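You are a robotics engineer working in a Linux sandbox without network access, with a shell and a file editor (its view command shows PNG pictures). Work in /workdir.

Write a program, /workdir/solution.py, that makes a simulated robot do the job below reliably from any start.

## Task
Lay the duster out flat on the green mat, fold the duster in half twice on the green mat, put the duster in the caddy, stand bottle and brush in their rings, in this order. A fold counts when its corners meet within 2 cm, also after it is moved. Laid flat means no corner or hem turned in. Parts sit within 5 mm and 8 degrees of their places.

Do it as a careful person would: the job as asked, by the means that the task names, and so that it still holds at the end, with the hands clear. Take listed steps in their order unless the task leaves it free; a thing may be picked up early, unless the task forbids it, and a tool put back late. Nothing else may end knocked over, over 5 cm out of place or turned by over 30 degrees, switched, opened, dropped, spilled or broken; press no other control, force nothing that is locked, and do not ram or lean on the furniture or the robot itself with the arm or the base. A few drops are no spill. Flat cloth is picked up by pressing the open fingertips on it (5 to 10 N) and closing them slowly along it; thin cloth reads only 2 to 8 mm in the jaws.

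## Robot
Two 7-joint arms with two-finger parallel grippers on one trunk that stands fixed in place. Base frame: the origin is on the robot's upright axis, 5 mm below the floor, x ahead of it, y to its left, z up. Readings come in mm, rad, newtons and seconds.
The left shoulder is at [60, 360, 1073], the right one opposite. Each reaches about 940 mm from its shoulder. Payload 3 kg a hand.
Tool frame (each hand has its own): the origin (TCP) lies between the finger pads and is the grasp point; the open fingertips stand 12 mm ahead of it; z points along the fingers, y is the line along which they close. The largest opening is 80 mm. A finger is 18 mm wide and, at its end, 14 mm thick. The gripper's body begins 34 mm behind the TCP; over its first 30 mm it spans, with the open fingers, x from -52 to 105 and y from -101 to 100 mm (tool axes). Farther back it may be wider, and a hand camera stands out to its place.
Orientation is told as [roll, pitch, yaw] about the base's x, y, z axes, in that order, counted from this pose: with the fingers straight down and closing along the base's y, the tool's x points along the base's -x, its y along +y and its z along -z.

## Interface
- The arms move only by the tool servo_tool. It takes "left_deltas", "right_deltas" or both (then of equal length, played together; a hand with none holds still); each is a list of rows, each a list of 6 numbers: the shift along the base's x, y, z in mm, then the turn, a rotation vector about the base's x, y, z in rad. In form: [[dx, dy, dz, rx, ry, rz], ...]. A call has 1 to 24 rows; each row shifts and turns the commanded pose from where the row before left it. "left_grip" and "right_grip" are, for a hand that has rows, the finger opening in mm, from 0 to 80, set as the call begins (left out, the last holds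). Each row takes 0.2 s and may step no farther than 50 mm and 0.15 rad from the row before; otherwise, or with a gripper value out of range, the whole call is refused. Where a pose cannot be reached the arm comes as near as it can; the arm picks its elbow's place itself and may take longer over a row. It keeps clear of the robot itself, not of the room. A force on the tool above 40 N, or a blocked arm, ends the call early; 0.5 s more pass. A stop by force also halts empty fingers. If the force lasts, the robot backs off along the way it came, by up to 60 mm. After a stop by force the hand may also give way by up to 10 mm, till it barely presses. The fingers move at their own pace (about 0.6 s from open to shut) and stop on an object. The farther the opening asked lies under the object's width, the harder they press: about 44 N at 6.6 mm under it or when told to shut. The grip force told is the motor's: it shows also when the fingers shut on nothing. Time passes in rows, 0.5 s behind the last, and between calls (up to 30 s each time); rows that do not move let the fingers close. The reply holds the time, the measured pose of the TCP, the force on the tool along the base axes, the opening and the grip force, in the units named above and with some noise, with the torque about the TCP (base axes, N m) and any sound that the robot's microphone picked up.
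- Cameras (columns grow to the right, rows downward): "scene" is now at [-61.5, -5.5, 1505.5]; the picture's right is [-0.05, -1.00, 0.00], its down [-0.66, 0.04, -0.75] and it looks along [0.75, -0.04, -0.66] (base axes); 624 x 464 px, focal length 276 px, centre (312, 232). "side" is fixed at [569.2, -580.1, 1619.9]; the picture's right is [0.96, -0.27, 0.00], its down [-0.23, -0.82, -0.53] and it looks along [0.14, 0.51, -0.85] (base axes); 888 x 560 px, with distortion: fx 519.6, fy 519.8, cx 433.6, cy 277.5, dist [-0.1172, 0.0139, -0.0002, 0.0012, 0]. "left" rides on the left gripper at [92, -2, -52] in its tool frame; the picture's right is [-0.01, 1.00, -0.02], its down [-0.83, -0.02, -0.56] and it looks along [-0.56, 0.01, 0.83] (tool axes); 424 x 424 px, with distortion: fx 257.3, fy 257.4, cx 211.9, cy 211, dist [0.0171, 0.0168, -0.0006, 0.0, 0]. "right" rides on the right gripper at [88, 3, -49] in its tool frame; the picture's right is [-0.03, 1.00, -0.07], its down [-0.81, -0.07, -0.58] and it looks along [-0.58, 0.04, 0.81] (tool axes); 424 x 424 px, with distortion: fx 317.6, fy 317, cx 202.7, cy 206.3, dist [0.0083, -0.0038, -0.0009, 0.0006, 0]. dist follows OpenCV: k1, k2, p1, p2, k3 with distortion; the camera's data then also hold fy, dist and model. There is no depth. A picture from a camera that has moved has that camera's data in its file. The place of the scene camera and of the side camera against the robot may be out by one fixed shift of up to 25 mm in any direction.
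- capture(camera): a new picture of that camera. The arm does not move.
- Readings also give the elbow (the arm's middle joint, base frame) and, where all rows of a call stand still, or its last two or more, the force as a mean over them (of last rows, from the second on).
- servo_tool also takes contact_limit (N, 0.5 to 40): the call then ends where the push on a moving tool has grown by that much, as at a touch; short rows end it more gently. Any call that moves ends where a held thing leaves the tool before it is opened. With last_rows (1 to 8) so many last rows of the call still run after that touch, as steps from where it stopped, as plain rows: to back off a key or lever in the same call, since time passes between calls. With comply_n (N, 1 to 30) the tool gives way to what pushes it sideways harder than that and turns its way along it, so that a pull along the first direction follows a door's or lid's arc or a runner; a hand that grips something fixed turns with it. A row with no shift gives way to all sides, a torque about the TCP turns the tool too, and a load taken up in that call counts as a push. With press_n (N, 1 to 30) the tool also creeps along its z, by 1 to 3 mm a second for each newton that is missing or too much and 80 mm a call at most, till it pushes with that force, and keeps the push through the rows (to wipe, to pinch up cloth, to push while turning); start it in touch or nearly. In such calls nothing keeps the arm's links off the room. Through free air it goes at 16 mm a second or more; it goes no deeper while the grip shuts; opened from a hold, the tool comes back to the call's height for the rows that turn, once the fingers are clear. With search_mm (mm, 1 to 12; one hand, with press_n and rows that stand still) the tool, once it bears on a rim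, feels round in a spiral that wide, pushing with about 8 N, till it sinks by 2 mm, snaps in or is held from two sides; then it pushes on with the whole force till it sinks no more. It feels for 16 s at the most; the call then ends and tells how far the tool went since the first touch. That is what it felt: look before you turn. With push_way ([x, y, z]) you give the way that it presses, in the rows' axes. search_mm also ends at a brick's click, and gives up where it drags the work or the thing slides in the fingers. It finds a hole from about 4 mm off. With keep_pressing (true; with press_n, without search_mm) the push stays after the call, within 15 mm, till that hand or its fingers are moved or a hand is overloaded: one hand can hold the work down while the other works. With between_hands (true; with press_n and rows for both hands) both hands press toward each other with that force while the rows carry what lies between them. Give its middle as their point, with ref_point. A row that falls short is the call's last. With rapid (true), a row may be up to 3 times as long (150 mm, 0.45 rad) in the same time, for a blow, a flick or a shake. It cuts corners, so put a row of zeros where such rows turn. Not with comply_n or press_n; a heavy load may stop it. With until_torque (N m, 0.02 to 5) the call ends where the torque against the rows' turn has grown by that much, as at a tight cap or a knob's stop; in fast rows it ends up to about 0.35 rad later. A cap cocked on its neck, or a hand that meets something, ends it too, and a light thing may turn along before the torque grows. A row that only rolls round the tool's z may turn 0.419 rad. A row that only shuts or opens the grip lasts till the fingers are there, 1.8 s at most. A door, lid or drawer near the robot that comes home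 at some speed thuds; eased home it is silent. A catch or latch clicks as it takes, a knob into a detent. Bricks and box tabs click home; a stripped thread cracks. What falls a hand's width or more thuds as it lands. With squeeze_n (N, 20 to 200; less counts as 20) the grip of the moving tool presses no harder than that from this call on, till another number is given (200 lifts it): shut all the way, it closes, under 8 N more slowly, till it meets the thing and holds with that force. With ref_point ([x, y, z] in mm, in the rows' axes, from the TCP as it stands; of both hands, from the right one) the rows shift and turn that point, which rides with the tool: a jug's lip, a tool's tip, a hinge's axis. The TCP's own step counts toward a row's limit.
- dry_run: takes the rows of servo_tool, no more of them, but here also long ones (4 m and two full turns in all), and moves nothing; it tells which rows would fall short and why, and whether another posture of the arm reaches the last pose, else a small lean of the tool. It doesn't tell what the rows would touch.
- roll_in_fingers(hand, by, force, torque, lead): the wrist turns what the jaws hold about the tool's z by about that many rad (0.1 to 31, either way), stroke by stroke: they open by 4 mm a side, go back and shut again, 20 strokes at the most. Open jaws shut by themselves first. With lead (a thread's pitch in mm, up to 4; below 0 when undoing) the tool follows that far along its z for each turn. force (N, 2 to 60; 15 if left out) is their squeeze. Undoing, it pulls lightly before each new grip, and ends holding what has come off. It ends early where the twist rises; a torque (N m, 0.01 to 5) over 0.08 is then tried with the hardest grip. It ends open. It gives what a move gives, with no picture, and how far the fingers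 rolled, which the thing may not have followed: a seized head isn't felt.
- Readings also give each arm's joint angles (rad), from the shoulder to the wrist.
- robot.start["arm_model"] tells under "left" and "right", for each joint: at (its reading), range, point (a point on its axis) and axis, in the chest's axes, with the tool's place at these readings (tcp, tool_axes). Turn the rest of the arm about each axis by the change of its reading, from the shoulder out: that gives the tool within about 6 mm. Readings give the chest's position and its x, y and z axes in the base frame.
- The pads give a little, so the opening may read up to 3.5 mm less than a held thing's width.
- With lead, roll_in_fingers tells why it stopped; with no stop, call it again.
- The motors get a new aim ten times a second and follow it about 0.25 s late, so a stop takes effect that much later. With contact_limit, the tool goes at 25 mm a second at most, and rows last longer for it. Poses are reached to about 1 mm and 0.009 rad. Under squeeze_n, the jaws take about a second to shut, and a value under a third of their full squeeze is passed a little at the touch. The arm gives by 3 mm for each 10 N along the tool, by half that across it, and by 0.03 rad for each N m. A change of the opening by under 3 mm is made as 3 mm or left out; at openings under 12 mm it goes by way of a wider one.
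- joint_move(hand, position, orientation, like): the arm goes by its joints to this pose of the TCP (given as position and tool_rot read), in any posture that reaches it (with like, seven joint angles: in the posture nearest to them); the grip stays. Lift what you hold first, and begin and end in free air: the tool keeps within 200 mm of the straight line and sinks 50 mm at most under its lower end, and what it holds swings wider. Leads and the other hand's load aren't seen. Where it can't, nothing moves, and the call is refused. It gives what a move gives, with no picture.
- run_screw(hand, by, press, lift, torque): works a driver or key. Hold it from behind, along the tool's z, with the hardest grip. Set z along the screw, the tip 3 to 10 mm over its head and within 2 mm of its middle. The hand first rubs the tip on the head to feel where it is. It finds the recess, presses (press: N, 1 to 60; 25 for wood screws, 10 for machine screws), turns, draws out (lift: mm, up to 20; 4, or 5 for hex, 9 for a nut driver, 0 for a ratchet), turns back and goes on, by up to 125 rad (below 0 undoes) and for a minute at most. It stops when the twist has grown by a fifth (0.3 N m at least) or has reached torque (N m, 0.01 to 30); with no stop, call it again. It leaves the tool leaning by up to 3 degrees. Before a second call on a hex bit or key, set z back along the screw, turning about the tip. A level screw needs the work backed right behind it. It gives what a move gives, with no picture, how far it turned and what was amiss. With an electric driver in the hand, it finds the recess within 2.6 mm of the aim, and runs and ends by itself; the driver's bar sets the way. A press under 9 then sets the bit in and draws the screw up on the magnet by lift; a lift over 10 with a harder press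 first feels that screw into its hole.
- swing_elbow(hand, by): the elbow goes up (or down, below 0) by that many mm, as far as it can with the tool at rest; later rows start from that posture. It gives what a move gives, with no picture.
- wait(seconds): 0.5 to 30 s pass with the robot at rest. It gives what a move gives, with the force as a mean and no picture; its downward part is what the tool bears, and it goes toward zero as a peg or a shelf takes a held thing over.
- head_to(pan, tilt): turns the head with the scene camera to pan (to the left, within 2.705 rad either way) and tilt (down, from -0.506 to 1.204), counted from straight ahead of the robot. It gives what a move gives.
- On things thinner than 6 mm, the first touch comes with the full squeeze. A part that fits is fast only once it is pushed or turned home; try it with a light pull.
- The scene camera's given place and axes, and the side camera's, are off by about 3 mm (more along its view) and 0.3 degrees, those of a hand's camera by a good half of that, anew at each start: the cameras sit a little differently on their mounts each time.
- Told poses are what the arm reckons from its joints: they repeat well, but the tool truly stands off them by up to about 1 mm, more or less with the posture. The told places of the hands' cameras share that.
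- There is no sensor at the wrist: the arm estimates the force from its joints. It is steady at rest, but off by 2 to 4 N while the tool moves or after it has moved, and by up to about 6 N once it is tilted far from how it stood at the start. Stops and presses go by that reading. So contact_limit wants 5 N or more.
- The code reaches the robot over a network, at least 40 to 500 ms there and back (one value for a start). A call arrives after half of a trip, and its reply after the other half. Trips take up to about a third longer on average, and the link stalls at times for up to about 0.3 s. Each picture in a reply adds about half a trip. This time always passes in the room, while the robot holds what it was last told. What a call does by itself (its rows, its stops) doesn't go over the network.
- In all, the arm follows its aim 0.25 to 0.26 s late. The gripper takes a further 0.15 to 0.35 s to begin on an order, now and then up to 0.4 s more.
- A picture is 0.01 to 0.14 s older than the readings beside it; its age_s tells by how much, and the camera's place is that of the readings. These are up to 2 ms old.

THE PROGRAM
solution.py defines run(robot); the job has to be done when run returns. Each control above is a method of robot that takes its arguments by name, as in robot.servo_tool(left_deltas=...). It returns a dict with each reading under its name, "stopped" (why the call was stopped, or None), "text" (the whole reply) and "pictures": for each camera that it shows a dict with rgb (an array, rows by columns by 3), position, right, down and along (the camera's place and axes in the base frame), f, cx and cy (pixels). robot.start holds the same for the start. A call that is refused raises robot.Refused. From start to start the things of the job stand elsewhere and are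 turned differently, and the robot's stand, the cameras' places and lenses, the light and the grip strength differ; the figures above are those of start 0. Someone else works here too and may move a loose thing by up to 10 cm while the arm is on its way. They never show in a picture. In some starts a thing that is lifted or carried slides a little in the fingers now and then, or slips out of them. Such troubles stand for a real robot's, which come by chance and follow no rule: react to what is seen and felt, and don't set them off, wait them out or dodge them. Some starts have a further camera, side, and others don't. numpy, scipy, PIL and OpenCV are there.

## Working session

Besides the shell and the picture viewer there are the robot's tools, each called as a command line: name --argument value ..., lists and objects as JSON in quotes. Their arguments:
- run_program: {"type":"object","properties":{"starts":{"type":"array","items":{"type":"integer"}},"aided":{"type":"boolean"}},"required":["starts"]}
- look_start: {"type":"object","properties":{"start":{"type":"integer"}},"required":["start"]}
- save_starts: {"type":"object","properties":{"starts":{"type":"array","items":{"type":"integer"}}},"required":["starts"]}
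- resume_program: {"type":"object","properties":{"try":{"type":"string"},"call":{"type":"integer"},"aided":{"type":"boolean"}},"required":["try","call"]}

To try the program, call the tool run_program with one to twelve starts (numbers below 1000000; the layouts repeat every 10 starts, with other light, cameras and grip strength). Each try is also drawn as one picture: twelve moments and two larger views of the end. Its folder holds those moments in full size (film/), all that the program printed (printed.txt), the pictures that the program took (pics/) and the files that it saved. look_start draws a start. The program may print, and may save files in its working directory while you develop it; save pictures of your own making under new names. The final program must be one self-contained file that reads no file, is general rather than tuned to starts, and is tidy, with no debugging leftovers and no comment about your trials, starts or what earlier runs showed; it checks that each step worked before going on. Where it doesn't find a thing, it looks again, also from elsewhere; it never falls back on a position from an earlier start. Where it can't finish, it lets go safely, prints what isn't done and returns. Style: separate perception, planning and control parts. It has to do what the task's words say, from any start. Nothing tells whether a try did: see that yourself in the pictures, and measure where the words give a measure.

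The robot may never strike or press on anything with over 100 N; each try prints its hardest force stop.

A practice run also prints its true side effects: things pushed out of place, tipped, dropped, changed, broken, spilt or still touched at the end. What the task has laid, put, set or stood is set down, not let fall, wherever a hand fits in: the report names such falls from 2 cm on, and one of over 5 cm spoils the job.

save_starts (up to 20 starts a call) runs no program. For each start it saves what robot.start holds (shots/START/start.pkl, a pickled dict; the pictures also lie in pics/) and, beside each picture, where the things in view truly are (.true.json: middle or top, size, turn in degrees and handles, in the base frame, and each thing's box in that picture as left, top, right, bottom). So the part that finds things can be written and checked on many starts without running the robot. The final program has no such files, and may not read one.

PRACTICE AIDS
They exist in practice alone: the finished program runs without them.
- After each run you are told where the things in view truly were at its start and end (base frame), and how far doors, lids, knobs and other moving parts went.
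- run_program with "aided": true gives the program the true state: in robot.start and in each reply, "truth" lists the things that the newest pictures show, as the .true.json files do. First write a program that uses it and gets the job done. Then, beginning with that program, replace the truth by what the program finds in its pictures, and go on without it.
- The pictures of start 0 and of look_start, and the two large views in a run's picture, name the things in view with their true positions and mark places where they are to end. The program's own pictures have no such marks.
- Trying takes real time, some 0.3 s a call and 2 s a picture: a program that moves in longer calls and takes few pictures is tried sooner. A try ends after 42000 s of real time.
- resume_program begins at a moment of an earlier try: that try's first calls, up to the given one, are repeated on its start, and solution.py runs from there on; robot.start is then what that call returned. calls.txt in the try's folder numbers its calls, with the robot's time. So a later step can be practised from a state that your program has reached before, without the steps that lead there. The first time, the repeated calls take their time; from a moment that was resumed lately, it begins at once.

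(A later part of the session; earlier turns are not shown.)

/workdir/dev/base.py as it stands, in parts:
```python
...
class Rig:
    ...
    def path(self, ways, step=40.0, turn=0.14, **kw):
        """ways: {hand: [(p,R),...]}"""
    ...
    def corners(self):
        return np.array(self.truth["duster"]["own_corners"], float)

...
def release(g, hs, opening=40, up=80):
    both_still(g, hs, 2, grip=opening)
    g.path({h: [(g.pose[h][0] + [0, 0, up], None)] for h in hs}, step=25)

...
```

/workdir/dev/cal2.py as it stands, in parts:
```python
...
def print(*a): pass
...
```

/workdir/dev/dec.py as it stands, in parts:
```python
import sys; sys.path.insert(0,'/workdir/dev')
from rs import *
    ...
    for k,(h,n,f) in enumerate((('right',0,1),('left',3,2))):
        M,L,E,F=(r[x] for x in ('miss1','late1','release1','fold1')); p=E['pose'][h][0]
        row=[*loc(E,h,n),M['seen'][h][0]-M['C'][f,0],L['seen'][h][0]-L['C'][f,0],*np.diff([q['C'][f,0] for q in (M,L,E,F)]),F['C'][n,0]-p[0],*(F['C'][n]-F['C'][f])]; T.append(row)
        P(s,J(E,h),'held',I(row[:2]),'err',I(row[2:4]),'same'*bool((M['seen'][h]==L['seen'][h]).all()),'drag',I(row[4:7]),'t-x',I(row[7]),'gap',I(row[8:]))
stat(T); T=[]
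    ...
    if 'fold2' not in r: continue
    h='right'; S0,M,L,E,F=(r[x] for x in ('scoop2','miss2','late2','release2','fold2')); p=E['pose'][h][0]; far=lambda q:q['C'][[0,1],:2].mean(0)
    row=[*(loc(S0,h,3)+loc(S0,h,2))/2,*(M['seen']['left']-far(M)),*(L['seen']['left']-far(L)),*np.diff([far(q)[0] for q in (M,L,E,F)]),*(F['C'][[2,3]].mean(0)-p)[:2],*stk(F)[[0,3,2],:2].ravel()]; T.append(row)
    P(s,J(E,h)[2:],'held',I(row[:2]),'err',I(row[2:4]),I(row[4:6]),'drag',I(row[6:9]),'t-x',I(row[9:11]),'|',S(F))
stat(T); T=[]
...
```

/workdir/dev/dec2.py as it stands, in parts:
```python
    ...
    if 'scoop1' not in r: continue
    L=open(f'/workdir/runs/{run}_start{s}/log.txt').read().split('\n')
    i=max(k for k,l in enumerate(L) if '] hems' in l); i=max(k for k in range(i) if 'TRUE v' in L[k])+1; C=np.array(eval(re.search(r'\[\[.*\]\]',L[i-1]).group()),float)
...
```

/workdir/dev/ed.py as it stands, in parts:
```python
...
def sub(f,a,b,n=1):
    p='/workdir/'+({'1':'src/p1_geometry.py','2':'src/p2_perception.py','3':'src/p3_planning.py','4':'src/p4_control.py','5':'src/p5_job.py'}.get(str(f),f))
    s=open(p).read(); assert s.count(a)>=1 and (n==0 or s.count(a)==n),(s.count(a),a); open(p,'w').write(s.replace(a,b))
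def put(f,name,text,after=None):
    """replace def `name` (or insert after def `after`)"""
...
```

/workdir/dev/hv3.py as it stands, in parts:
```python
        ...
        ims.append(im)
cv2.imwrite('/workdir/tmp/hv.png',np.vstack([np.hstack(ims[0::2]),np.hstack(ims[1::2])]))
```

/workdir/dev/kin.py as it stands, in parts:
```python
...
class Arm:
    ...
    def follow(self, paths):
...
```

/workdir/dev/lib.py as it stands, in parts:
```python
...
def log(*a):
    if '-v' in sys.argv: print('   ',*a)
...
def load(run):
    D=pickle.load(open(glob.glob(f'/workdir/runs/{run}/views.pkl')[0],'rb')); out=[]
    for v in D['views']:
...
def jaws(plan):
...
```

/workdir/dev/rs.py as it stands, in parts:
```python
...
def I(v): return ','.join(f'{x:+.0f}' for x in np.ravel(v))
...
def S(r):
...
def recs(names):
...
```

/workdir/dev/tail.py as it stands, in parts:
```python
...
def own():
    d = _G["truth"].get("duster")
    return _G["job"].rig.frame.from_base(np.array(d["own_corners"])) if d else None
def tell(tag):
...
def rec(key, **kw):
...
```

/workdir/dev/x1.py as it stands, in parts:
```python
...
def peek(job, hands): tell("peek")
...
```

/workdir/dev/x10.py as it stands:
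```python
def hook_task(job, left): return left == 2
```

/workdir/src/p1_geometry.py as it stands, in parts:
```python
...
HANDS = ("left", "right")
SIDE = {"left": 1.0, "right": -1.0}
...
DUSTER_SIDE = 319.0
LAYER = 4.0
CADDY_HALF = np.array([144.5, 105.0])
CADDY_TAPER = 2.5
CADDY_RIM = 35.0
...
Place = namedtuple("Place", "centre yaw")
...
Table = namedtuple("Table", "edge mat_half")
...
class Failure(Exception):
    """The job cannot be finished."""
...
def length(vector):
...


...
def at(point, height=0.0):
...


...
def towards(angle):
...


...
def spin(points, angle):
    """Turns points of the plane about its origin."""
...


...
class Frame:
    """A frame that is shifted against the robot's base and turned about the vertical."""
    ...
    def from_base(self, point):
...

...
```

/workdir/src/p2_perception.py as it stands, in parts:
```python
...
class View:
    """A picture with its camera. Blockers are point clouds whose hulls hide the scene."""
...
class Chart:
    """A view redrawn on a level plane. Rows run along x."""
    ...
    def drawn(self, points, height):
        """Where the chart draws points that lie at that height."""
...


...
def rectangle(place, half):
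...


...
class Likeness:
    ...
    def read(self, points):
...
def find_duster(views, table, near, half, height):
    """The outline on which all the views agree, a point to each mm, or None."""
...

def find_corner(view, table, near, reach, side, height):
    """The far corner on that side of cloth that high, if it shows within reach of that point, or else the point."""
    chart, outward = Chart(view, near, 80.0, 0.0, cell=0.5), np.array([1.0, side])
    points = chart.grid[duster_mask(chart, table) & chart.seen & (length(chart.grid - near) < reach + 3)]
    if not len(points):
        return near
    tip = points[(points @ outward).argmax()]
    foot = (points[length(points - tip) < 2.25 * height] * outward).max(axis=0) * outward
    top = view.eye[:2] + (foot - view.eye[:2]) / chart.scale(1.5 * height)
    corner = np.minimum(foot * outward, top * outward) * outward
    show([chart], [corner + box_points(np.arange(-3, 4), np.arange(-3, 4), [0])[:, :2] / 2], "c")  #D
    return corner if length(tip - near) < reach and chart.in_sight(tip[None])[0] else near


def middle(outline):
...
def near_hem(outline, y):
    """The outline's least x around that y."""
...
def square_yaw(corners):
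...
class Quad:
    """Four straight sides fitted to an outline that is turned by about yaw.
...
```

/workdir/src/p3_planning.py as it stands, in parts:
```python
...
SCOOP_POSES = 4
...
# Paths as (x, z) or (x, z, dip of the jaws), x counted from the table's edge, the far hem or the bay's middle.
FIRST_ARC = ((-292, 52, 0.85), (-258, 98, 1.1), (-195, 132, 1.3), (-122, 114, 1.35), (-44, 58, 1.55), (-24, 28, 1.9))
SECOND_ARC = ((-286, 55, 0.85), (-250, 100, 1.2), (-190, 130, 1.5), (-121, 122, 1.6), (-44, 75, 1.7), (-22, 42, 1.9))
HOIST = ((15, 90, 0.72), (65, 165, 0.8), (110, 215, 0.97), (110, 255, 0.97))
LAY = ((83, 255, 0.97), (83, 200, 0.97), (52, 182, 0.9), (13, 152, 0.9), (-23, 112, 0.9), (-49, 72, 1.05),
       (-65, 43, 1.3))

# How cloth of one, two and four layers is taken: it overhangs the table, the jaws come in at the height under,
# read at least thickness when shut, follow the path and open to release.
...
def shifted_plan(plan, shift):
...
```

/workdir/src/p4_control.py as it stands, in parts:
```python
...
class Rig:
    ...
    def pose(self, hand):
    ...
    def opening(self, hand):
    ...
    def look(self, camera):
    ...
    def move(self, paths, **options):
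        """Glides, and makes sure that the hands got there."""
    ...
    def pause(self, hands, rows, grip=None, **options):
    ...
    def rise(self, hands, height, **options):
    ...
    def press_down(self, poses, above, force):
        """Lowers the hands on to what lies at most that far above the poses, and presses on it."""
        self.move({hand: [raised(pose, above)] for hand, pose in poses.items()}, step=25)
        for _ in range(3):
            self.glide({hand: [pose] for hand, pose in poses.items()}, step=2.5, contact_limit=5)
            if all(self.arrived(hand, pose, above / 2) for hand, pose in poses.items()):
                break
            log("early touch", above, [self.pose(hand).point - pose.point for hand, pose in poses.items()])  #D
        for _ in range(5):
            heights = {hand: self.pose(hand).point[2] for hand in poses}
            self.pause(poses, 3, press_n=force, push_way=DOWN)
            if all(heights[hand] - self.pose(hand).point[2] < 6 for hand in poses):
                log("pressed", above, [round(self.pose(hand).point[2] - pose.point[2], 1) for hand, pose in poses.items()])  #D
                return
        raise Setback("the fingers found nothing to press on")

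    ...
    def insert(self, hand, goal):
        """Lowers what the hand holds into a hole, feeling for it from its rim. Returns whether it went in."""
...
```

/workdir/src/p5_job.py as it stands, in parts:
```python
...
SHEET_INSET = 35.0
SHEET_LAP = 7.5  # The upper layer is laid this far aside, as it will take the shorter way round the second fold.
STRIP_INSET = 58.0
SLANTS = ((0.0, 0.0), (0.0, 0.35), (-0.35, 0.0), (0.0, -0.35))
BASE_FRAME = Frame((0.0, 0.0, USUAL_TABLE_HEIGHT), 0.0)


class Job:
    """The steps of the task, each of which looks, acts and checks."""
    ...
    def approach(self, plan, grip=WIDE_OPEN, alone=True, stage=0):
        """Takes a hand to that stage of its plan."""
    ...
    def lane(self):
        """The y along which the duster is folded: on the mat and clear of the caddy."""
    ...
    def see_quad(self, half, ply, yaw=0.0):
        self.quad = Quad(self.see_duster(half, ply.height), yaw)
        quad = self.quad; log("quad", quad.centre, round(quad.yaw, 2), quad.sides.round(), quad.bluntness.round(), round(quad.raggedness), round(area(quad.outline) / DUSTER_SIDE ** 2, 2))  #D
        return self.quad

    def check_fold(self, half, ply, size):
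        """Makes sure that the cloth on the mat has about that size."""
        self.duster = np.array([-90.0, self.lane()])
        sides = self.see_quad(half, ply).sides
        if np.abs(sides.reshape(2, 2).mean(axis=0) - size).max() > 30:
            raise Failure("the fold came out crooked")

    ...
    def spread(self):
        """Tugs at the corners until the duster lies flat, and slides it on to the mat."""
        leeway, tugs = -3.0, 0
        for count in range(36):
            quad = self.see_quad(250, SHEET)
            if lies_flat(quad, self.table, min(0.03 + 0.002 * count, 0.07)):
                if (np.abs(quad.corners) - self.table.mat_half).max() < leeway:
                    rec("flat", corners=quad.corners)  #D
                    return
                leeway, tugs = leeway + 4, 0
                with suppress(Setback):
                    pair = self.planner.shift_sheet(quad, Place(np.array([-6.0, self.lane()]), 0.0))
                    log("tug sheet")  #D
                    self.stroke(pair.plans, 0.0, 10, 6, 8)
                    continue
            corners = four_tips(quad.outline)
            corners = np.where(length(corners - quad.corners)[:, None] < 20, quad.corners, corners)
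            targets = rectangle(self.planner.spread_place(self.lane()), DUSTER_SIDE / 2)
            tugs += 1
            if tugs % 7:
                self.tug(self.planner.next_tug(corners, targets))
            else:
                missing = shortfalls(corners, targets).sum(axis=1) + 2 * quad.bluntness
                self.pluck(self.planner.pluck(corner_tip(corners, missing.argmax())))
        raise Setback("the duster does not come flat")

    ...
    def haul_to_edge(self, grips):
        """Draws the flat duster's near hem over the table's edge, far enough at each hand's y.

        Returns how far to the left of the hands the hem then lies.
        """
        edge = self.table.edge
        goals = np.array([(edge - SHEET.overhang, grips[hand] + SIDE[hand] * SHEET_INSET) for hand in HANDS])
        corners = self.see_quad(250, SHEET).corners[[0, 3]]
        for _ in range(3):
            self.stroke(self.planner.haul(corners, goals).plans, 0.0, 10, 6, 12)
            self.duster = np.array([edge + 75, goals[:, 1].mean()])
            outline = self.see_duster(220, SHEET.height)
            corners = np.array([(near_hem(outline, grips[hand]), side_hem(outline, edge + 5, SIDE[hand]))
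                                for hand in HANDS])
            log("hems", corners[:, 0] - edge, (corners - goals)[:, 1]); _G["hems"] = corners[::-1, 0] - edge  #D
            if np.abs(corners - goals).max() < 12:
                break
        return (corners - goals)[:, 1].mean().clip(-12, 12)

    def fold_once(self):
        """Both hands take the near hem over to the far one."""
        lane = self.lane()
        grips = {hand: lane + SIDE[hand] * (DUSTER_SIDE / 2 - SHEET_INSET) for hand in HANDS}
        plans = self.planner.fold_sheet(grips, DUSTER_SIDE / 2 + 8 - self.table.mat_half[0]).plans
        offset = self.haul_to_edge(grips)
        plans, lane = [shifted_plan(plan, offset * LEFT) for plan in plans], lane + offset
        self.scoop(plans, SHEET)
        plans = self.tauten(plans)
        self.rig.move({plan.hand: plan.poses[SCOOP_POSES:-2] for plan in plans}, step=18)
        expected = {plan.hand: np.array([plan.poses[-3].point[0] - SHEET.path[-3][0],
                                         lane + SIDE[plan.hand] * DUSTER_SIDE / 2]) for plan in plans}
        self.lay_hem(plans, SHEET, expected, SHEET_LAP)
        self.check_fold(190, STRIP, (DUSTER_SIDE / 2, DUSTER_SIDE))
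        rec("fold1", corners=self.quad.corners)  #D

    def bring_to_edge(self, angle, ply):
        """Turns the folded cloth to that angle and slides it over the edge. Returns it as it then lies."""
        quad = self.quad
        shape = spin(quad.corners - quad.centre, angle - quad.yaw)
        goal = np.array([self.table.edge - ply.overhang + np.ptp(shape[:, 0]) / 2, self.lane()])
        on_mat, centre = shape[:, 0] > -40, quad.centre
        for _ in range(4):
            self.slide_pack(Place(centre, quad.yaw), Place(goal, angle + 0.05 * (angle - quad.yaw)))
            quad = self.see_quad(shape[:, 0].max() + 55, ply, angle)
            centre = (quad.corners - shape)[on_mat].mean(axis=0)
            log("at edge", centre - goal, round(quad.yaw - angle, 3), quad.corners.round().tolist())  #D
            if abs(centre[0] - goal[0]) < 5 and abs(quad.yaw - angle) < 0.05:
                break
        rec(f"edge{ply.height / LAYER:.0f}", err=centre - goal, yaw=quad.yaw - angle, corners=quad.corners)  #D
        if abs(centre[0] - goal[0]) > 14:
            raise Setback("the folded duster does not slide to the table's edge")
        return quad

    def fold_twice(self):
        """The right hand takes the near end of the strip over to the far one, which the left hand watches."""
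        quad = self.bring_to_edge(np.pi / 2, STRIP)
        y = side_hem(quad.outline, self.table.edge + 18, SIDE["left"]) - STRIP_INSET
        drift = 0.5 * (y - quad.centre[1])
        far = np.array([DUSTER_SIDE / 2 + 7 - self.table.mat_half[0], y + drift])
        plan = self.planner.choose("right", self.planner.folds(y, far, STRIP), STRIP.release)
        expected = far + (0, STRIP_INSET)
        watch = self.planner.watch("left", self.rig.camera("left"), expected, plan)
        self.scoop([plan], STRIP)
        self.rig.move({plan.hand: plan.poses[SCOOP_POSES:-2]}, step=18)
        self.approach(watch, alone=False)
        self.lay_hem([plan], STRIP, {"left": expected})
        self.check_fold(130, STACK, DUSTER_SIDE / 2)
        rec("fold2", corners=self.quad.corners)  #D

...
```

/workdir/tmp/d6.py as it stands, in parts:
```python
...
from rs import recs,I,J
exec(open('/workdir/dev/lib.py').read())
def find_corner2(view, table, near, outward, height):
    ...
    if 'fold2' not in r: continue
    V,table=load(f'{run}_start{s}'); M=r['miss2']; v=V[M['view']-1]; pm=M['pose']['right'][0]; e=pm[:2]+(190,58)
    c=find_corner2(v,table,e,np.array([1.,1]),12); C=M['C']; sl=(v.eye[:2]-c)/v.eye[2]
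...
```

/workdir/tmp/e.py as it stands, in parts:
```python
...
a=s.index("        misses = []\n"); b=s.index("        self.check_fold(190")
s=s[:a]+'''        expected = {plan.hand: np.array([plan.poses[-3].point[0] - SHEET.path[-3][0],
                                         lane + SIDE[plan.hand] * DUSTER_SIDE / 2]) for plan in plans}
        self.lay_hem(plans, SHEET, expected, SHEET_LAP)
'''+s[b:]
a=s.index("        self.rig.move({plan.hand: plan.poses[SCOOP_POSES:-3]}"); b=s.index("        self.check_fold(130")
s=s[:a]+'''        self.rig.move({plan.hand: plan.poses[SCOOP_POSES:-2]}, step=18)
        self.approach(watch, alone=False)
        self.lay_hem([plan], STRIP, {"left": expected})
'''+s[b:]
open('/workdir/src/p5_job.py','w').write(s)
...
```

```bash
cd /workdir; cat > dev/dec7.py <<'E'
import sys,re; sys.path.insert(0,'/workdir/dev')
from rs import recs,I,J
exec(open('/workdir/dev/lib.py').read())
T=[]; ims=[]
def own(v):
    C=v.frame.from_base(np.array(v.info['truth']['duster']['own_corners'])); return C[[int((C[:,:2]@d).argmax()) for d in ((-1,-1),(1,-1),(1,1),(-1,1))]]
for run in [a for a in sys.argv[1:] if a[0]!='-']:
  for s,r in recs([run]):
    if 'fold1' not in r or open(f'/workdir/runs/{run}_start{s}/log.txt').read().count('] hems')>1: continue
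    V,table=load(f'{run}_start{s}'); a,b=r['flat']['view'],r['scoop1']['view']-1
    if b!=a+1: continue
    e=table.edge; q=r['scoop1']; o=find_duster([V[a]],table,r['flat']['corners'].mean(0),310.,LAYER); Q=Quad(o); C0,C1=own(V[a]),own(V[b])
    o1=find_duster([V[b]],table,np.array([e+75,Q.centre[1]]),280.,LAYER); col=[]
    for k,(h,n,f) in enumerate((('right',0,1),('left',3,2))):
        p,A=q['pose'][h]; d=(q['C'][n]-p); nn=A[:,1]*np.sign(A[0,1]); w=np.cross([0,1,0],nn); qc=Q.corners[3-n]
        arc=np.hypot(e-C1[n,0],min(0,C1[n,2]-2)); tip=o[(o@(-1,SIDE[h])).argmax()]
        loc=[o[length(o-tip)<R,0].min() for R in (9,20,40)]
        T.append([int(s),k,-d@w,arc,qc[0]-C0[n,0],*(qc[0]-np.array(loc)),e-near_hem(o1,p[1]+SIDE[h]*18)])
        if '-q' not in sys.argv: print(I(T[-1]))
        if '-p' in sys.argv:
          for v,C in ((V[a],C0),(V[b],C1)):
            ch=Chart(v,C[n,:2]+(15,-25*SIDE[h]),50.,4.,cell=0.6); im=np.uint8((ch.rgb/v.white*200).clip(0,255))[...,::-1].copy(); z=np.int32((ch.drawn(C[n,:2],C[n,2])-ch.corner)/0.6); cv2.circle(im,(int(z[1]),int(z[0])),2,(255,0,0),1); im=im[::-1,::-1].copy(); cv2.putText(im,f'{s} {-d@w:.0f}',(5,15),0,0.5,(0,0,0)); col.append(im)
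    ims.append(col)
T=np.array(T); print(len(T)); s,k,depth,arc,terr,l9,l20,l40,hem=T.T
def fit(y,name,**X):
    A=np.c_[np.ones(len(y)),*X.values()]; c=np.linalg.lstsq(A,y,rcond=None)[0]; print(name,list(X),c,'sd',y.std().round(2),'->',(A@c-y).std().round(2))
fit(depth,'depth',arc=arc); fit(depth,'depth',terr=terr); fit(depth,'depth',l=l9,k=k); fit(depth,'depth',l=l20,k=k); fit(depth,'depth',l=l40,k=k); fit(depth,'depth',hem=hem,k=k); fit(depth,'depth',l=l9,hem=hem,k=k)
if '-p' in sys.argv: cv2.imwrite('/workdir/tmp/hv.png',np.hstack([np.vstack(c) for c in ims[-9:]]))
E
python dev/dec7.py 047 049 050 051 052 -q -p
```

```text
76
depth ['arc'] [-6.98  0.89] sd 4.37 -> 2.11
depth ['terr'] [15.53  0.79] sd 4.37 -> 2.37
depth ['l', 'k'] [12.98  0.58 -1.41] sd 4.37 -> 3.98
depth ['l', 'k'] [11.3   1.05 -0.27] sd 4.37 -> 3.66
depth ['l', 'k'] [11.07  1.02 -0.69] sd 4.37 -> 3.67
depth ['hem', 'k'] [ 0.9   0.52 -1.35] sd 4.37 -> 3.95
depth ['l', 'hem', 'k'] [ 3.    0.42  0.41 -0.71] sd 4.37 -> 3.85
```

View /workdir/tmp/hv.png

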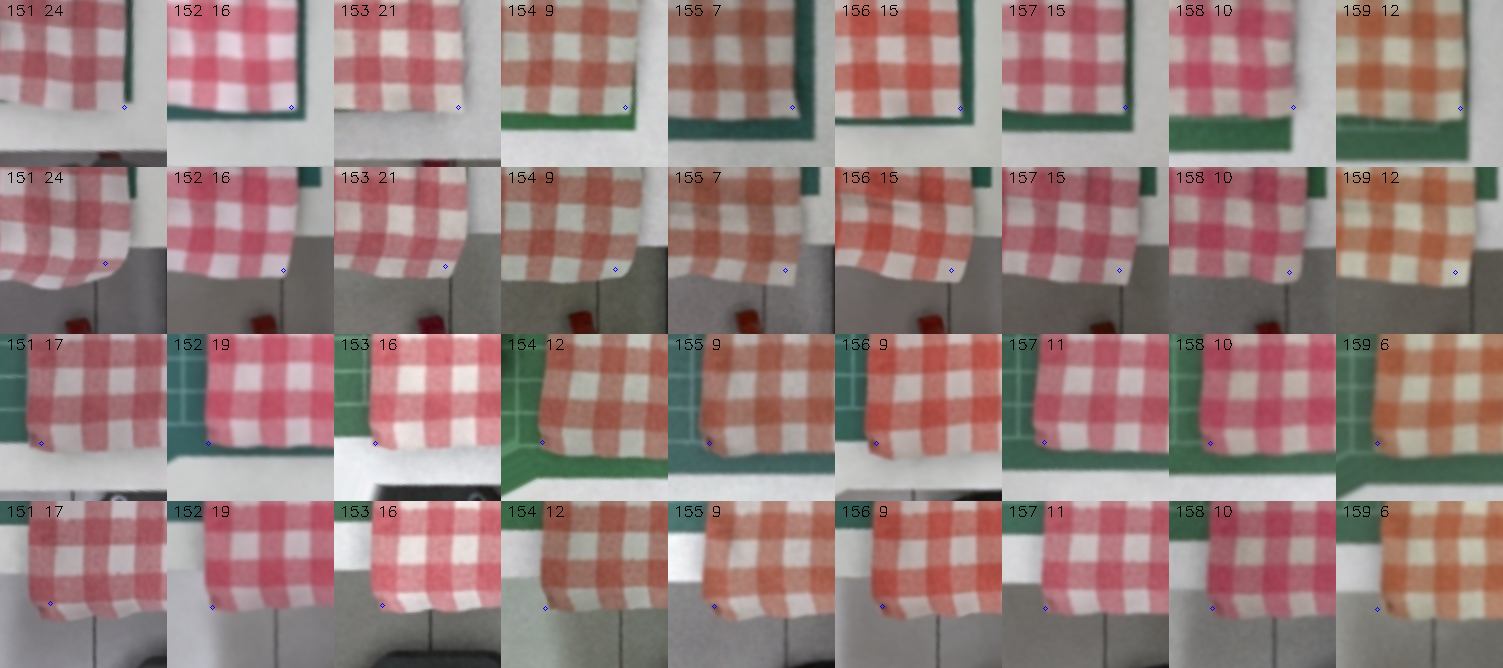

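```bash
cd /workdir; cat > dev/dec8.py <<'E'
import sys,re; sys.path.insert(0,'/workdir/dev')
from rs import recs,I,J
exec(open('/workdir/dev/lib.py').read())
D=[]
def own(v): return v.frame.from_base(np.array(v.info['truth']['duster']['own_corners']))
def pack(v,o): return dict(picture=v.picture,frame=v.info['frame'],white=v.white,free=v.free,C=own(v)[o])
for run in [a for a in sys.argv[1:] if a[0]!='-']:
  for s,r in recs([run]):
    if 'fold2' not in r: continue
    V,table=load(f'{run}_start{s}'); a,b=r['flat']['view'],r['scoop1']['view']-1; C=own(V[a]); o=[int((C[:,:2]@d).argmax()) for d in ((-1,-1),(1,-1),(1,1),(-1,1))]
    D.append(dict(s=s,r=r,table=tuple(table),one=b==a+1,flat=pack(V[a],o),hauled=pack(V[b],o),strip=pack(V[r['fold1']['view']-1],o),edge=pack(V[r['edge2']['view']-1],o)))
pickle.dump(D,open('/workdir/tmp/hem.pkl','wb'))
E
python dev/dec8.py 047 049 050 051 052; cat > dev/dec9.py <<'E'
import sys,re; sys.path.insert(0,'/workdir/dev')
from rs import recs,I,J
exec(open('/workdir/dev/lib.py').read())
D=pickle.load(open('/workdir/tmp/hem.pkl','rb'))
def V(d): v=View(d['picture'],Frame(*d['frame']),d['white']); v.free=d['free']; return v
def dep(q,h,n): p,A=q['pose'][h]; return -(q['C'][n]-p)@np.cross([0,1,0],A[:,1]*np.sign(A[0,1]))
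def fit(y,name,**X):
    A=np.c_[np.ones(len(y)),*X.values()]; c=np.linalg.lstsq(A,y,rcond=None)[0]; print(name,list(X),c,'sd',y.std().round(2),'->',(A@c-y).std().round(2))
def red_hem(v,near,h=LAYER):
    ch=Chart(v,near+(10,0),np.array([28.,22.]),h,cell=0.5); prof=np.percentile(ch.redness,80,axis=1)
    low=np.flatnonzero(prof[:-20]<0.3*prof.max()); return ch.grid[low[-1] if len(low) else 0,0,0]
T=[];U=[]
for d in D:
    table=Table(*d['table']); r=d['r']; e=table.edge; v=V(d['flat']); C0=d['flat']['C']; o=find_duster([v],table,C0[:,:2].mean(0),310.,LAYER); Q=Quad(o)
    for k,(h,n,f) in enumerate((('right',0,1),('left',3,2))):
        qc=Q.corners[3-n]; x=red_hem(v,qc-(0,22*SIDE[h]))
        if d['one']: T.append([k,dep(r['scoop1'],h,n),qc[0]-x,x-C0[n,0]])
    C=d['edge']['C']; arc=np.hypot(e-C[:,0],np.minimum(0,C[:,2]-(0,0,2,6)))[[2,3]]; q=r['scoop2']; S=d['strip']['C']; qs=r['fold1']['corners']; qe=r['edge2']['corners']
    U.append([int(d['s']),(dep(q,'right',2)+dep(q,'right',3))/2,arc.mean(),C[2,2],r['edge2']['err'][0],r['edge2']['yaw']*100,C[[0,1],0].mean()-e,S[[2,3],1].mean()-S[[0,1],1].mean(),length(qs[1]-qs[2]),length(qs[0]-qs[3]),qe[2,0]-e,e-qe[1,0]])
k,depth,l,err=np.array(T).T; fit(depth,'depth',l=l,k=k); fit(err,'err',k=k); print(l.mean(),depth.mean())
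U=np.array(U); print(U[-20:].round().astype(int)); s,depth,arc,z,err,yaw,far,L,Lq,Lf,farq,nearq=U.T
fit(depth,'d2',arc=arc); fit(depth,'d2',arc=arc,z=z); fit(depth,'d2',err=err,yaw=yaw); fit(depth,'d2',far=far); fit(depth,'d2',far=far,L=L); fit(depth,'d2',farq=farq,Lq=Lq);fit(depth,'d2',farq=farq); fit(depth,'d2',farq=farq,nearq=nearq,yaw=yaw); fit(depth,'d2',nearq=nearq)
E
python dev/dec9.py
```

```text
depth ['l', 'k'] [11.72  1.08 -0.85] sd 4.36 -> 3.38
err ['k'] [-2.86 -3.94] sd 3.29 -> 2.64
1.0945945945945945 12.471703505657791
[[139   9  14  -3  -1  -2 291 311 328 322 304  16]
 [140   2  11   4  -2  -4 293 308 328 323 303  21]
 [141  11  22   1  -1  -3 287 310 325 324 298  24]
 [142  18  30 -11  -1  -2 281 311 316 320 290  29]
 [143   5  14  -2   3  -5 291 314 334 314 312  15]
 [144  12  19   0   1  -1 291 311 328 333 301  22]
 [146  17  29 -16  -3  -1 284 310 326 327 294  27]
 [147  12  22   3   0  -3 287 309 329 319 300  20]
 [148  11  22 -15   1  -4 290 311 334 324 307  15]
 [149  12  20  -5  -1  -3 285 313 326 319 300  17]
 [150  10  27 -19  -3  -2 284 310 323 319 292  29]
 [151   6  14   1   4  -3 295 311 335 315 311  19]
 [152  17  28  -7   4  -1 284 311 321 326 297  19]
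 [153  14  27 -23  -2  -3 284 310 332 316 302  23]
 [154  20  31 -16  -2  -1 280 311 320 326 289  28]
 [155  11  22  -6  -4  -2 285 310 325 321 297  26]
 [156  11  21  -2  -3  -4 287 310 324 318 294  23]
 [157  21  33 -19  -4  -1 276 311 323 322 285  29]
 [158  13  24   5  -2   1 283 309 322 332 290  25]
 [159  20  32 -14   0  -4 277 312 311 310 285  29]]
d2 ['arc'] [-5.74  0.8 ] sd 4.4 -> 1.52
d2 ['arc', 'z'] [-6.7   0.86  0.06] sd 4.4 -> 1.47
d2 ['err', 'yaw'] [16.   -0.31  1.62] sd 4.4 -> 3.77
d2 ['far'] [268.77  -0.9 ] sd 4.4 -> 2.58
d2 ['far', 'L'] [119.56  -0.89   0.48] sd 4.4 -> 2.49
d2 ['farq', 'Lq'] [174.39  -0.52  -0.03] sd 4.4 -> 3.16
d2 ['farq'] [171.01  -0.54] sd 4.4 -> 3.16
d2 ['farq', 'nearq', 'yaw'] [91.24 -0.28  0.33  0.99] sd 4.4 -> 2.77
d2 ['nearq'] [-4.01  0.72] sd 4.4 -> 3.33
```

```bash
cd /workdir; cat > dev/dec10.py <<'E'
exec(open('/workdir/dev/dec9.py').read().split('T=[];U=[]')[0])
U=[]
for d in D:
    s=int(d['s']); r=d['r']
    if not (110<=s<120 or 130<=s<150): continue
    table=Table(*d['table']); e=table.edge; C=d['edge']['C']; arc=np.hypot(e-C[:,0],np.minimum(0,C[:,2]-(0,0,2,6)))[[2,3]]
    M,E,F=(r[x] for x in ('miss2','release2','fold2')); p,A=E['pose']['right']; n=A[:,1]*np.sign(A[0,1]); dip=np.arctan2(np.hypot(*n[:2]),n[2])
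    g=(F['C'][[2,3]].mean(0)-F['C'][[0,1]].mean(0))[:2]; meas=M['pose']['right'][0][:2]+(190,58)+M['misses'][0]; err=meas-M['C'][[0,1],:2].mean(0)
    U.append([*g,*M['misses'][0],*err,arc.mean()-22,1.9-dip])
gx,gy,mx,my,ex,ey,arc,dip=np.array(U).T
fit(gx,'gx',mx=mx); fit(gx,'gx',mx=mx,ex=ex,arc=arc,dip=dip); fit(gx,'gx',arc=arc); fit(gx,'gx',ex=ex,arc=arc,dip=dip); fit(mx,'mx',arc=arc); fit(gy,'gy',my=my,ey=ey);fit(gy,'gy',my=my)
E
python dev/dec10.py
```

```text
gx ['mx'] [1.79 0.16] sd 4.07 -> 3.92
gx ['mx', 'ex', 'arc', 'dip'] [ 2.55 -0.06  0.62  0.   -7.  ] sd 4.07 -> 3.43
gx ['arc'] [ 1.99 -0.09] sd 4.07 -> 4.05
gx ['ex', 'arc', 'dip'] [ 2.55  0.56  0.06 -7.35] sd 4.07 -> 3.43
mx ['arc'] [ 0.81 -1.24] sd 7.15 -> 3.93
gy ['my', 'ey'] [2.09 0.44 0.57] sd 5.81 -> 3.76
gy ['my'] [4.94 0.68] sd 5.81 -> 4.21
```

```bash
cd /workdir; cat > dev/dec11.py <<'E'
exec(open('/workdir/dev/dec9.py').read().split('T=[];U=[]')[0])
for lo,hi in ((130,140),(140,150),(150,160)):
    U=[];W=[]
    for d in D:
        s=int(d['s']); r=d['r']
        if not lo<=s<hi: continue
        F=r['fold1']['C']; m=np.array(r['miss1']['misses'])
        for k,(h,n,f) in enumerate((('right',0,1),('left',3,2))): U.append([*(F[n]-F[f])[:2],m[k,0],m[:,1].mean(),dep(r['scoop1'],h,n)-12,k])
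        F=r['fold2']['C']; W.append([*(F[[2,3]].mean(0)-F[[0,1]].mean(0))[:2],*r['miss2']['misses'][0],(dep(r['scoop2'],'right',2)+dep(r['scoop2'],'right',3))/2-12])
    print(lo); gx,gy,mx,my,de,k=np.array(U).T; fit(gx,'gx',mx=mx); fit(gx,'gx',mx=mx,de=de); fit(gy,'gy',my=my,k=k)
    gx,gy,mx,my,de=np.array(W).T; fit(gx,'2gx',mx=mx); fit(gx,'2gx',de=de); fit(gy,'2gy',my=my)
E
python dev/dec11.py
```

```text
130
gx ['mx'] [ 2.21 -0.12] sd 3.01 -> 2.92
gx ['mx', 'de'] [ 2.17 -0.12 -0.03] sd 3.01 -> 2.92
gy ['my', 'k'] [-5.16  0.51 -0.13] sd 6.42 -> 5.78
2gx ['mx'] [1.81 0.29] sd 5.21 -> 4.84
2gx ['de'] [ 2.26 -0.09] sd 5.21 -> 5.2
2gy ['my'] [4.05 0.38] sd 3.34 -> 2.57
140
gx ['mx'] [ 3.4  -0.12] sd 7.05 -> 7.03
gx ['mx', 'de'] [3.63 0.78 1.47] sd 7.05 -> 5.82
gy ['my', 'k'] [-9.83  0.2   0.45] sd 3.98 -> 3.74
2gx ['mx'] [1.98 0.2 ] sd 3.09 -> 2.61
2gx ['de'] [ 2.09 -0.25] sd 3.09 -> 2.84
2gy ['my'] [3.28 0.9 ] sd 7.47 -> 2.89
150
gx ['mx'] [-0.68 -0.58] sd 4.96 -> 3.73
gx ['mx', 'de'] [-0.07  0.21  1.06] sd 4.96 -> 2.78
gy ['my', 'k'] [-8.26  0.2   0.19] sd 3.82 -> 3.65
2gx ['mx'] [7.46 0.09] sd 6.04 -> 6.0
2gx ['de'] [7.05 0.26] sd 6.04 -> 5.91
2gy ['my'] [-2.97  0.6 ] sd 5.68 -> 3.79
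```

```bash
cd /workdir; cat > dev/dec12.py <<'E'
exec(open('/workdir/dev/dec9.py').read().split('T=[];U=[]')[0])
U=[];W=[]
for d in D:
    r=d['r']; e=d['table'][0]
    for key,prev,ang,out,half in (('edge2','fold1',np.pi/2,U,(80,162)),('edge4','fold2',0.75*np.pi,W,(80,80))):
        if key not in r: continue
        q=r[prev]['corners']; shape=spin(q-q.mean(0),ang-square_yaw(q)); on=shape[:,0]>-40; ideal=rectangle(Place(np.zeros(2),ang),np.array(half)); qe=r[key]['corners']; C=r[key]['C']
        arc=np.hypot(e-C[:,0],np.minimum(0,C[:,2]-((0,0,2,6) if key=='edge2' else (6,2,14,10))))[[2,3] if key=='edge2' else [0,1,2,3]]
        sides=length(np.roll(q,-1,0)-q).reshape(2,2).mean(0)
        out.append([arc.mean(),e-((qe-shape)[on].mean(0)[0]-np.ptp(shape[:,0])/2),e-((qe-ideal)[on].mean(0)[0]-np.ptp(ideal[:,0])/2),*sides,r[key]['yaw']*100,arc.min()])
for X in (U,W):
    X=np.array(X); print(X.mean(0),X.std(0)); a,old,new,s0,s1,yaw,_=X.T; print((a-old).std(),(a-new).std()); fit(a,'a',new=new,s0=s0,s1=s1,yaw=yaw)
E
python dev/dec12.py
```

```text
[ 22.25  35.87  34.26 156.73 323.5   -2.54  19.33] [5.13 2.35 4.84 1.87 3.57 1.38 5.65]
5.25348289653592 5.246458709211098
a ['new', 's0', 's1', 'yaw'] [-7.43  0.63  0.39 -0.15  2.27] sd 5.13 -> 3.37
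[ 27.01  40.61  38.71 161.42 160.02   2.02  22.  ] [3.67 1.59 3.72 4.2  4.12 1.71 4.37]
3.703978355164019 2.6277778821832256
a ['new', 's0', 's1', 'yaw'] [-22.83   0.77   0.01   0.12  -0.43] sd 3.67 -> 2.27
```

```bash
cd /workdir; cat > dev/dec13.py <<'E'
exec(open('/workdir/dev/dec9.py').read().split('T=[];U=[]')[0])
U=[]
for d in D:
    r=d['r']; table=Table(*d['table']); e=table.edge; v=V(d['edge']); C=d['edge']['C']; qe=r['edge2']['corners']; o=find_duster([v],table,qe.mean(0),280.,8.)
    arc=np.hypot(e-C[:,0],np.minimum(0,C[:,2]-(0,0,2,6)))[[2,3]]
    U.append([arc.mean(),-near_hem(o*(-1,1),qe[2,1]-20)-e,o[:,0].max()-e,e-near_hem(o,qe[1,1]-20),middle(o)[0]-e,qe[[2,3],0].mean()-e])
a,far,mx,near,mid,fq=np.array(U).T; print(np.mean(U,0),np.std(U,0))
fit(a,'a',far=far); fit(a,'a',mx=mx); fit(a,'a',near=near); fit(a,'a',near=near,far=far); fit(a,'a',mid=mid); print((a+far).std(),(a+mx).std(),(a-near).std(),(a+mid).std(),(a+fq).std())
E
python dev/dec13.py
```

```text
[ 22.25 294.53 294.57  26.69 132.08 289.74] [5.13 5.06 5.06 4.76 3.44 4.84]
a ['far'] [214.76  -0.65] sd 5.13 -> 3.92
a ['mx'] [214.22  -0.65] sd 5.13 -> 3.92
a ['near'] [-0.68  0.86] sd 5.13 -> 3.09
a ['near', 'far'] [33.37  0.77 -0.11] sd 5.13 -> 3.07
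a ['mid'] [150.02  -0.97] sd 5.13 -> 3.9
4.289763165295422 4.301420278070093 3.1621517549751257 3.9013410264250217 5.246458709211102
```

```bash
cd /workdir; cat > dev/dec14.py <<'E'
exec(open('/workdir/dev/dec9.py').read().split('T=[];U=[]')[0])
U=[];W=[]
for run in ('047','050','051','052'):
  for s,r in recs([run]):
    if 'edge4' not in r: continue
    VV,table=load(f'{run}_start{s}'); e=table.edge
    for key,ang,out,half,h in (('edge2',np.pi/2,U,(80,160),8.),('edge4',0.75*np.pi,W,(80,80),16.)):
        ideal=rectangle(Place(np.zeros(2),ang),np.array(half)); on=ideal[:,0]>-40; qe=r[key]['corners']; C=r[key]['C']; o=find_duster([VV[r[key]['view']-1]],table,qe.mean(0),260.,h)
        arc=np.hypot(e-C[:,0],np.minimum(0,C[:,2]-((0,0,2,6) if key=='edge2' else (6,2,14,10))))[[2,3] if key=='edge2' else [0,1,2,3]]
        out.append([arc.mean(),e-near_hem(o,qe[1,1]-10),e-((qe-ideal)[on].mean(0)[0]+ideal[1,0])])
for X in (U,W):
    X=np.array(X); print(X.mean(0),X.std(0)); a,near,far=X.T; print([(a-w*near-(1-w)*far).std().round(2) for w in (0,0.3,0.5,0.7,1)])
E
python dev/dec14.py
```

```text
[22.45 27.   30.32] [5.4  5.2  4.54]
[4.86, 3.99, 3.54, 3.25, 3.22]
[26.72 32.01 38.24] [3.67 3.57 3.62]
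[2.79, 2.41, 2.34, 2.45, 2.89]
```

```bash
cd /workdir; cat > tmp/e.py <<'E'
exec(open('/workdir/dev/ed.py').read())
sub(2,"def find_corner(view, table, near, reach, side, height):","def find_corner(view, table, near, side, height):")
sub(2,"if it shows within reach of that point, or else the point","if it shows close to that point, or else the point")
sub(2,"< reach + 3)]","< 48)]")
sub(2,"length(tip - near) < reach and","length(tip - near) < 45 and")
put(2,'overhanging_centre','''
def overhanging_centre(quad, half):
    """The middle of a pack of those half sizes whose second corner droops over the table's edge."""
    shape = rectangle(Place(np.zeros(2), quad.yaw), half)
    x, y = (quad.corners - shape)[shape[:, 0] > -40].mean(axis=0)
    tip = near_hem(quad.outline, quad.corners[1, 1] - 10) - DROOP
    return np.array([0.4 * x + 0.6 * (tip - shape[1, 0]) if shape[1, 0] < -100 else x, y])
''',after='lies_flat')
sub(1,"LAYER = 4.0\n","LAYER = 4.0\nDROOP = 5.0\n")
sub(3,"(-121, 122, 1.6), (-44, 75, 1.7), (-22, 42, 1.9))","(-121, 122, 1.6), (-69, 80, 1.7), (-16, 42, 1.9))")
sub(3,"(-44, 58, 1.55), (-24, 28, 1.9))","(-42, 58, 1.55), (-22, 28, 1.9))")
s=open('/workdir/src/p3_planning.py').read(); a=s.index("# How cloth of one"); b=s.index("PALM =")
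s=s[:a]+'''# Cloth of one, two and four layers, with its half sizes, and how it is taken: it overhangs the table, the jaws come
# in at the height under, read at least thickness when shut, follow the path and open to release.
Ply = namedtuple("Ply", "height half overhang under thickness path release")
SHEET = Ply(LAYER, DUSTER_SIDE / np.array([2, 2]), 26.0, -4.0, 1.0, FIRST_ARC, 30.0)
STRIP = Ply(2 * LAYER, DUSTER_SIDE / np.array([4, 2]), 33.0, 2.0, 4.0, SECOND_ARC, 40.0)
STACK = Ply(4 * LAYER, DUSTER_SIDE / np.array([4, 4]), 38.0, 10.0, 7.0, LAY, 40.0)

'''+s[b:]; open('/workdir/src/p3_planning.py','w').write(s)
sub(4,"above / 2) for","0.65 * above) for")
put(5,'lay_hem','''
    def lay_hem(self, plans, shifts, ply, stage):
        """Takes the hem along the rest of its arc, shifted, and lets it go."""
        rig, hands = self.rig, [plan.hand for plan in plans]
        paths = {plan.hand: shifted_plan(plan, at(shift)).poses[stage:] for plan, shift in zip(plans, shifts)}
        rig.move(paths, step=12)
        log("release", np.round(shifts).tolist(), [(rig.opening(p.hand), rig.pose(p.hand).point - p.poses[-1].point) for p in plans])  #D
        peek(self, hands); rec(f"release{ply.height / LAYER:.0f}", hands=hands)  #D
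        rig.pause(hands, 2, grip=ply.release)
        rig.rise(hands, 70, step=12)

    def corner_miss(self, hand, expected, ply):
        """How far from the expected place the hand's camera sees the far corner on its side. Zero if it is hidden."""
        corner = find_corner(self.rig.look(hand), self.table, expected, SIDE[hand], ply.height)
        log("corner", hand, expected, corner); _G.setdefault("seen", {})[hand] = corner  #D
        return corner - expected
''')
s=open('/workdir/src/p5_job.py').read()
a=s.index("        expected = {plan.hand: np.array"); b=s.index("        self.check_fold(190")
s=s[:a]+'''        far = plans[0].poses[-3].point[0] - SHEET.path[-3][0]
        misses = np.array([self.corner_miss(plan.hand, np.array([far, lane + SIDE[plan.hand] * DUSTER_SIDE / 2]), SHEET)
                           for plan in plans])
        rec("miss1", misses=misses.copy(), hems=_G["hems"], seen=dict(_G["seen"]))  #D
        misses[:, 1] = misses[:, 1].mean()
        self.lay_hem(plans, SHEET_GAINS * misses + SHEET_LAP, SHEET, -2)
'''+s[b:]
a=s.index("        self.rig.move({plan.hand: plan.poses[SCOOP_POSES:-2]}, step"); b=s.index("        self.check_fold(130")
s=s[:a]+'''        self.rig.move({plan.hand: plan.poses[SCOOP_POSES:-3]}, step=18)
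        self.approach(watch, alone=False)
        miss = self.corner_miss("left", expected, STRIP)
        rec("miss2", misses=[miss.copy()], seen=dict(_G["seen"]))  #D
        self.lay_hem([plan], [STRIP_GAINS * miss + STRIP_LAP], STRIP, -3)
'''+s[b:]
a=s.index("SHEET_LAP ="); b=s.index("SLANTS =")
s=s[:a]+'''STRIP_INSET = 58.0
# A hem is laid aside by its lap, as the layers shift against each other in the bends that follow. It follows the far
# corner by its gains, as a corner that lies off also tells how much of the hem is in the jaws.
SHEET_LAP, SHEET_GAINS = np.array([0.0, -6.0]), np.array([1.55, 0.75])
STRIP_LAP, STRIP_GAINS = np.array([0.0, -1.0]), np.array([1.1, 0.4])
'''+s[b:]
open('/workdir/src/p5_job.py','w').write(s)
put(5,'check_fold','''
    def check_fold(self, ply):
        """Makes sure that the cloth on the mat has about the size that it should have."""
        self.duster = np.array([-90.0, self.lane()])
        sides = self.see_quad(ply.half.max() + 45, ply).sides
        if np.abs(sides.reshape(2, 2).mean(axis=0) - 2 * ply.half).max() > 30:
            raise Failure("the fold came out crooked")
''')
sub(5,"self.check_fold(190, STRIP, (DUSTER_SIDE / 2, DUSTER_SIDE))","self.check_fold(STRIP)")
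sub(5,"self.check_fold(130, STACK, DUSTER_SIDE / 2)","self.check_fold(STACK)")
sub(5,'''        quad = self.quad
        shape = spin(quad.corners - quad.centre, angle - quad.yaw)
        goal = np.array([self.table.edge - ply.overhang + np.ptp(shape[:, 0]) / 2, self.lane()])
        on_mat, centre = shape[:, 0] > -40, quad.centre
''','''        quad, centre = self.quad, self.quad.centre
        reach = np.abs(towards(angle)) @ ply.half
        goal = np.array([self.table.edge - ply.overhang + reach, self.lane()])
''')
sub(5,"self.see_quad(shape[:, 0].max() + 55, ply, angle)","self.see_quad(reach + 55, ply, angle)")
sub(5,"centre = (quad.corners - shape)[on_mat].mean(axis=0)","centre = overhanging_centre(quad, ply.half)")
sub(5,'''        corners = self.see_quad(250, SHEET).corners[[0, 3]]
''','''        quad = self.see_quad(250, SHEET)
        corners = np.array([(near_hem(quad.outline, y - 20 * SIDE[hand]), y)
                            for hand, y in zip(HANDS, quad.corners[[0, 3], 1])])
''')
sub('dev/dec.py',"M,L,E,F=(r[x] for x in ('miss1','late1','release1','fold1'))","M,E,F=(r[x] for x in ('miss1','release1','fold1'))")
sub('dev/dec.py',"L['seen'][h][0]-L['C'][f,0],*np.diff([q['C'][f,0] for q in (M,L,E,F)])","*M['misses'][k],*np.diff([q['C'][f,0] for q in (M,E,F)])")
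sub('dev/dec.py',"I(row[2:4]),'same'*bool((M['seen'][h]==L['seen'][h]).all()),'drag',I(row[4:7])","I(row[2]),'miss',I(row[3:5]),'drag',I(row[5:7])")
sub('dev/dec.py',"S0,M,L,E,F=(r[x] for x in ('scoop2','miss2','late2','release2','fold2'))","S0,M,E,F=(r[x] for x in ('scoop2','miss2','release2','fold2'))")
sub('dev/dec.py',"*(L['seen']['left']-far(L)),*np.diff([far(q)[0] for q in (M,L,E,F)])","*M['misses'][0],*np.diff([far(q)[0] for q in (M,E,F)])")
sub('dev/dec.py',"I(row[4:6]),'drag',I(row[6:9]),'t-x',I(row[9:11])","'miss',I(row[4:6]),'drag',I(row[6:8]),'t-x',I(row[8:10])")
E
python tmp/e.py; python dev/build.py dev/x1.py dev/x10.py
```

```text
1941 lines
```

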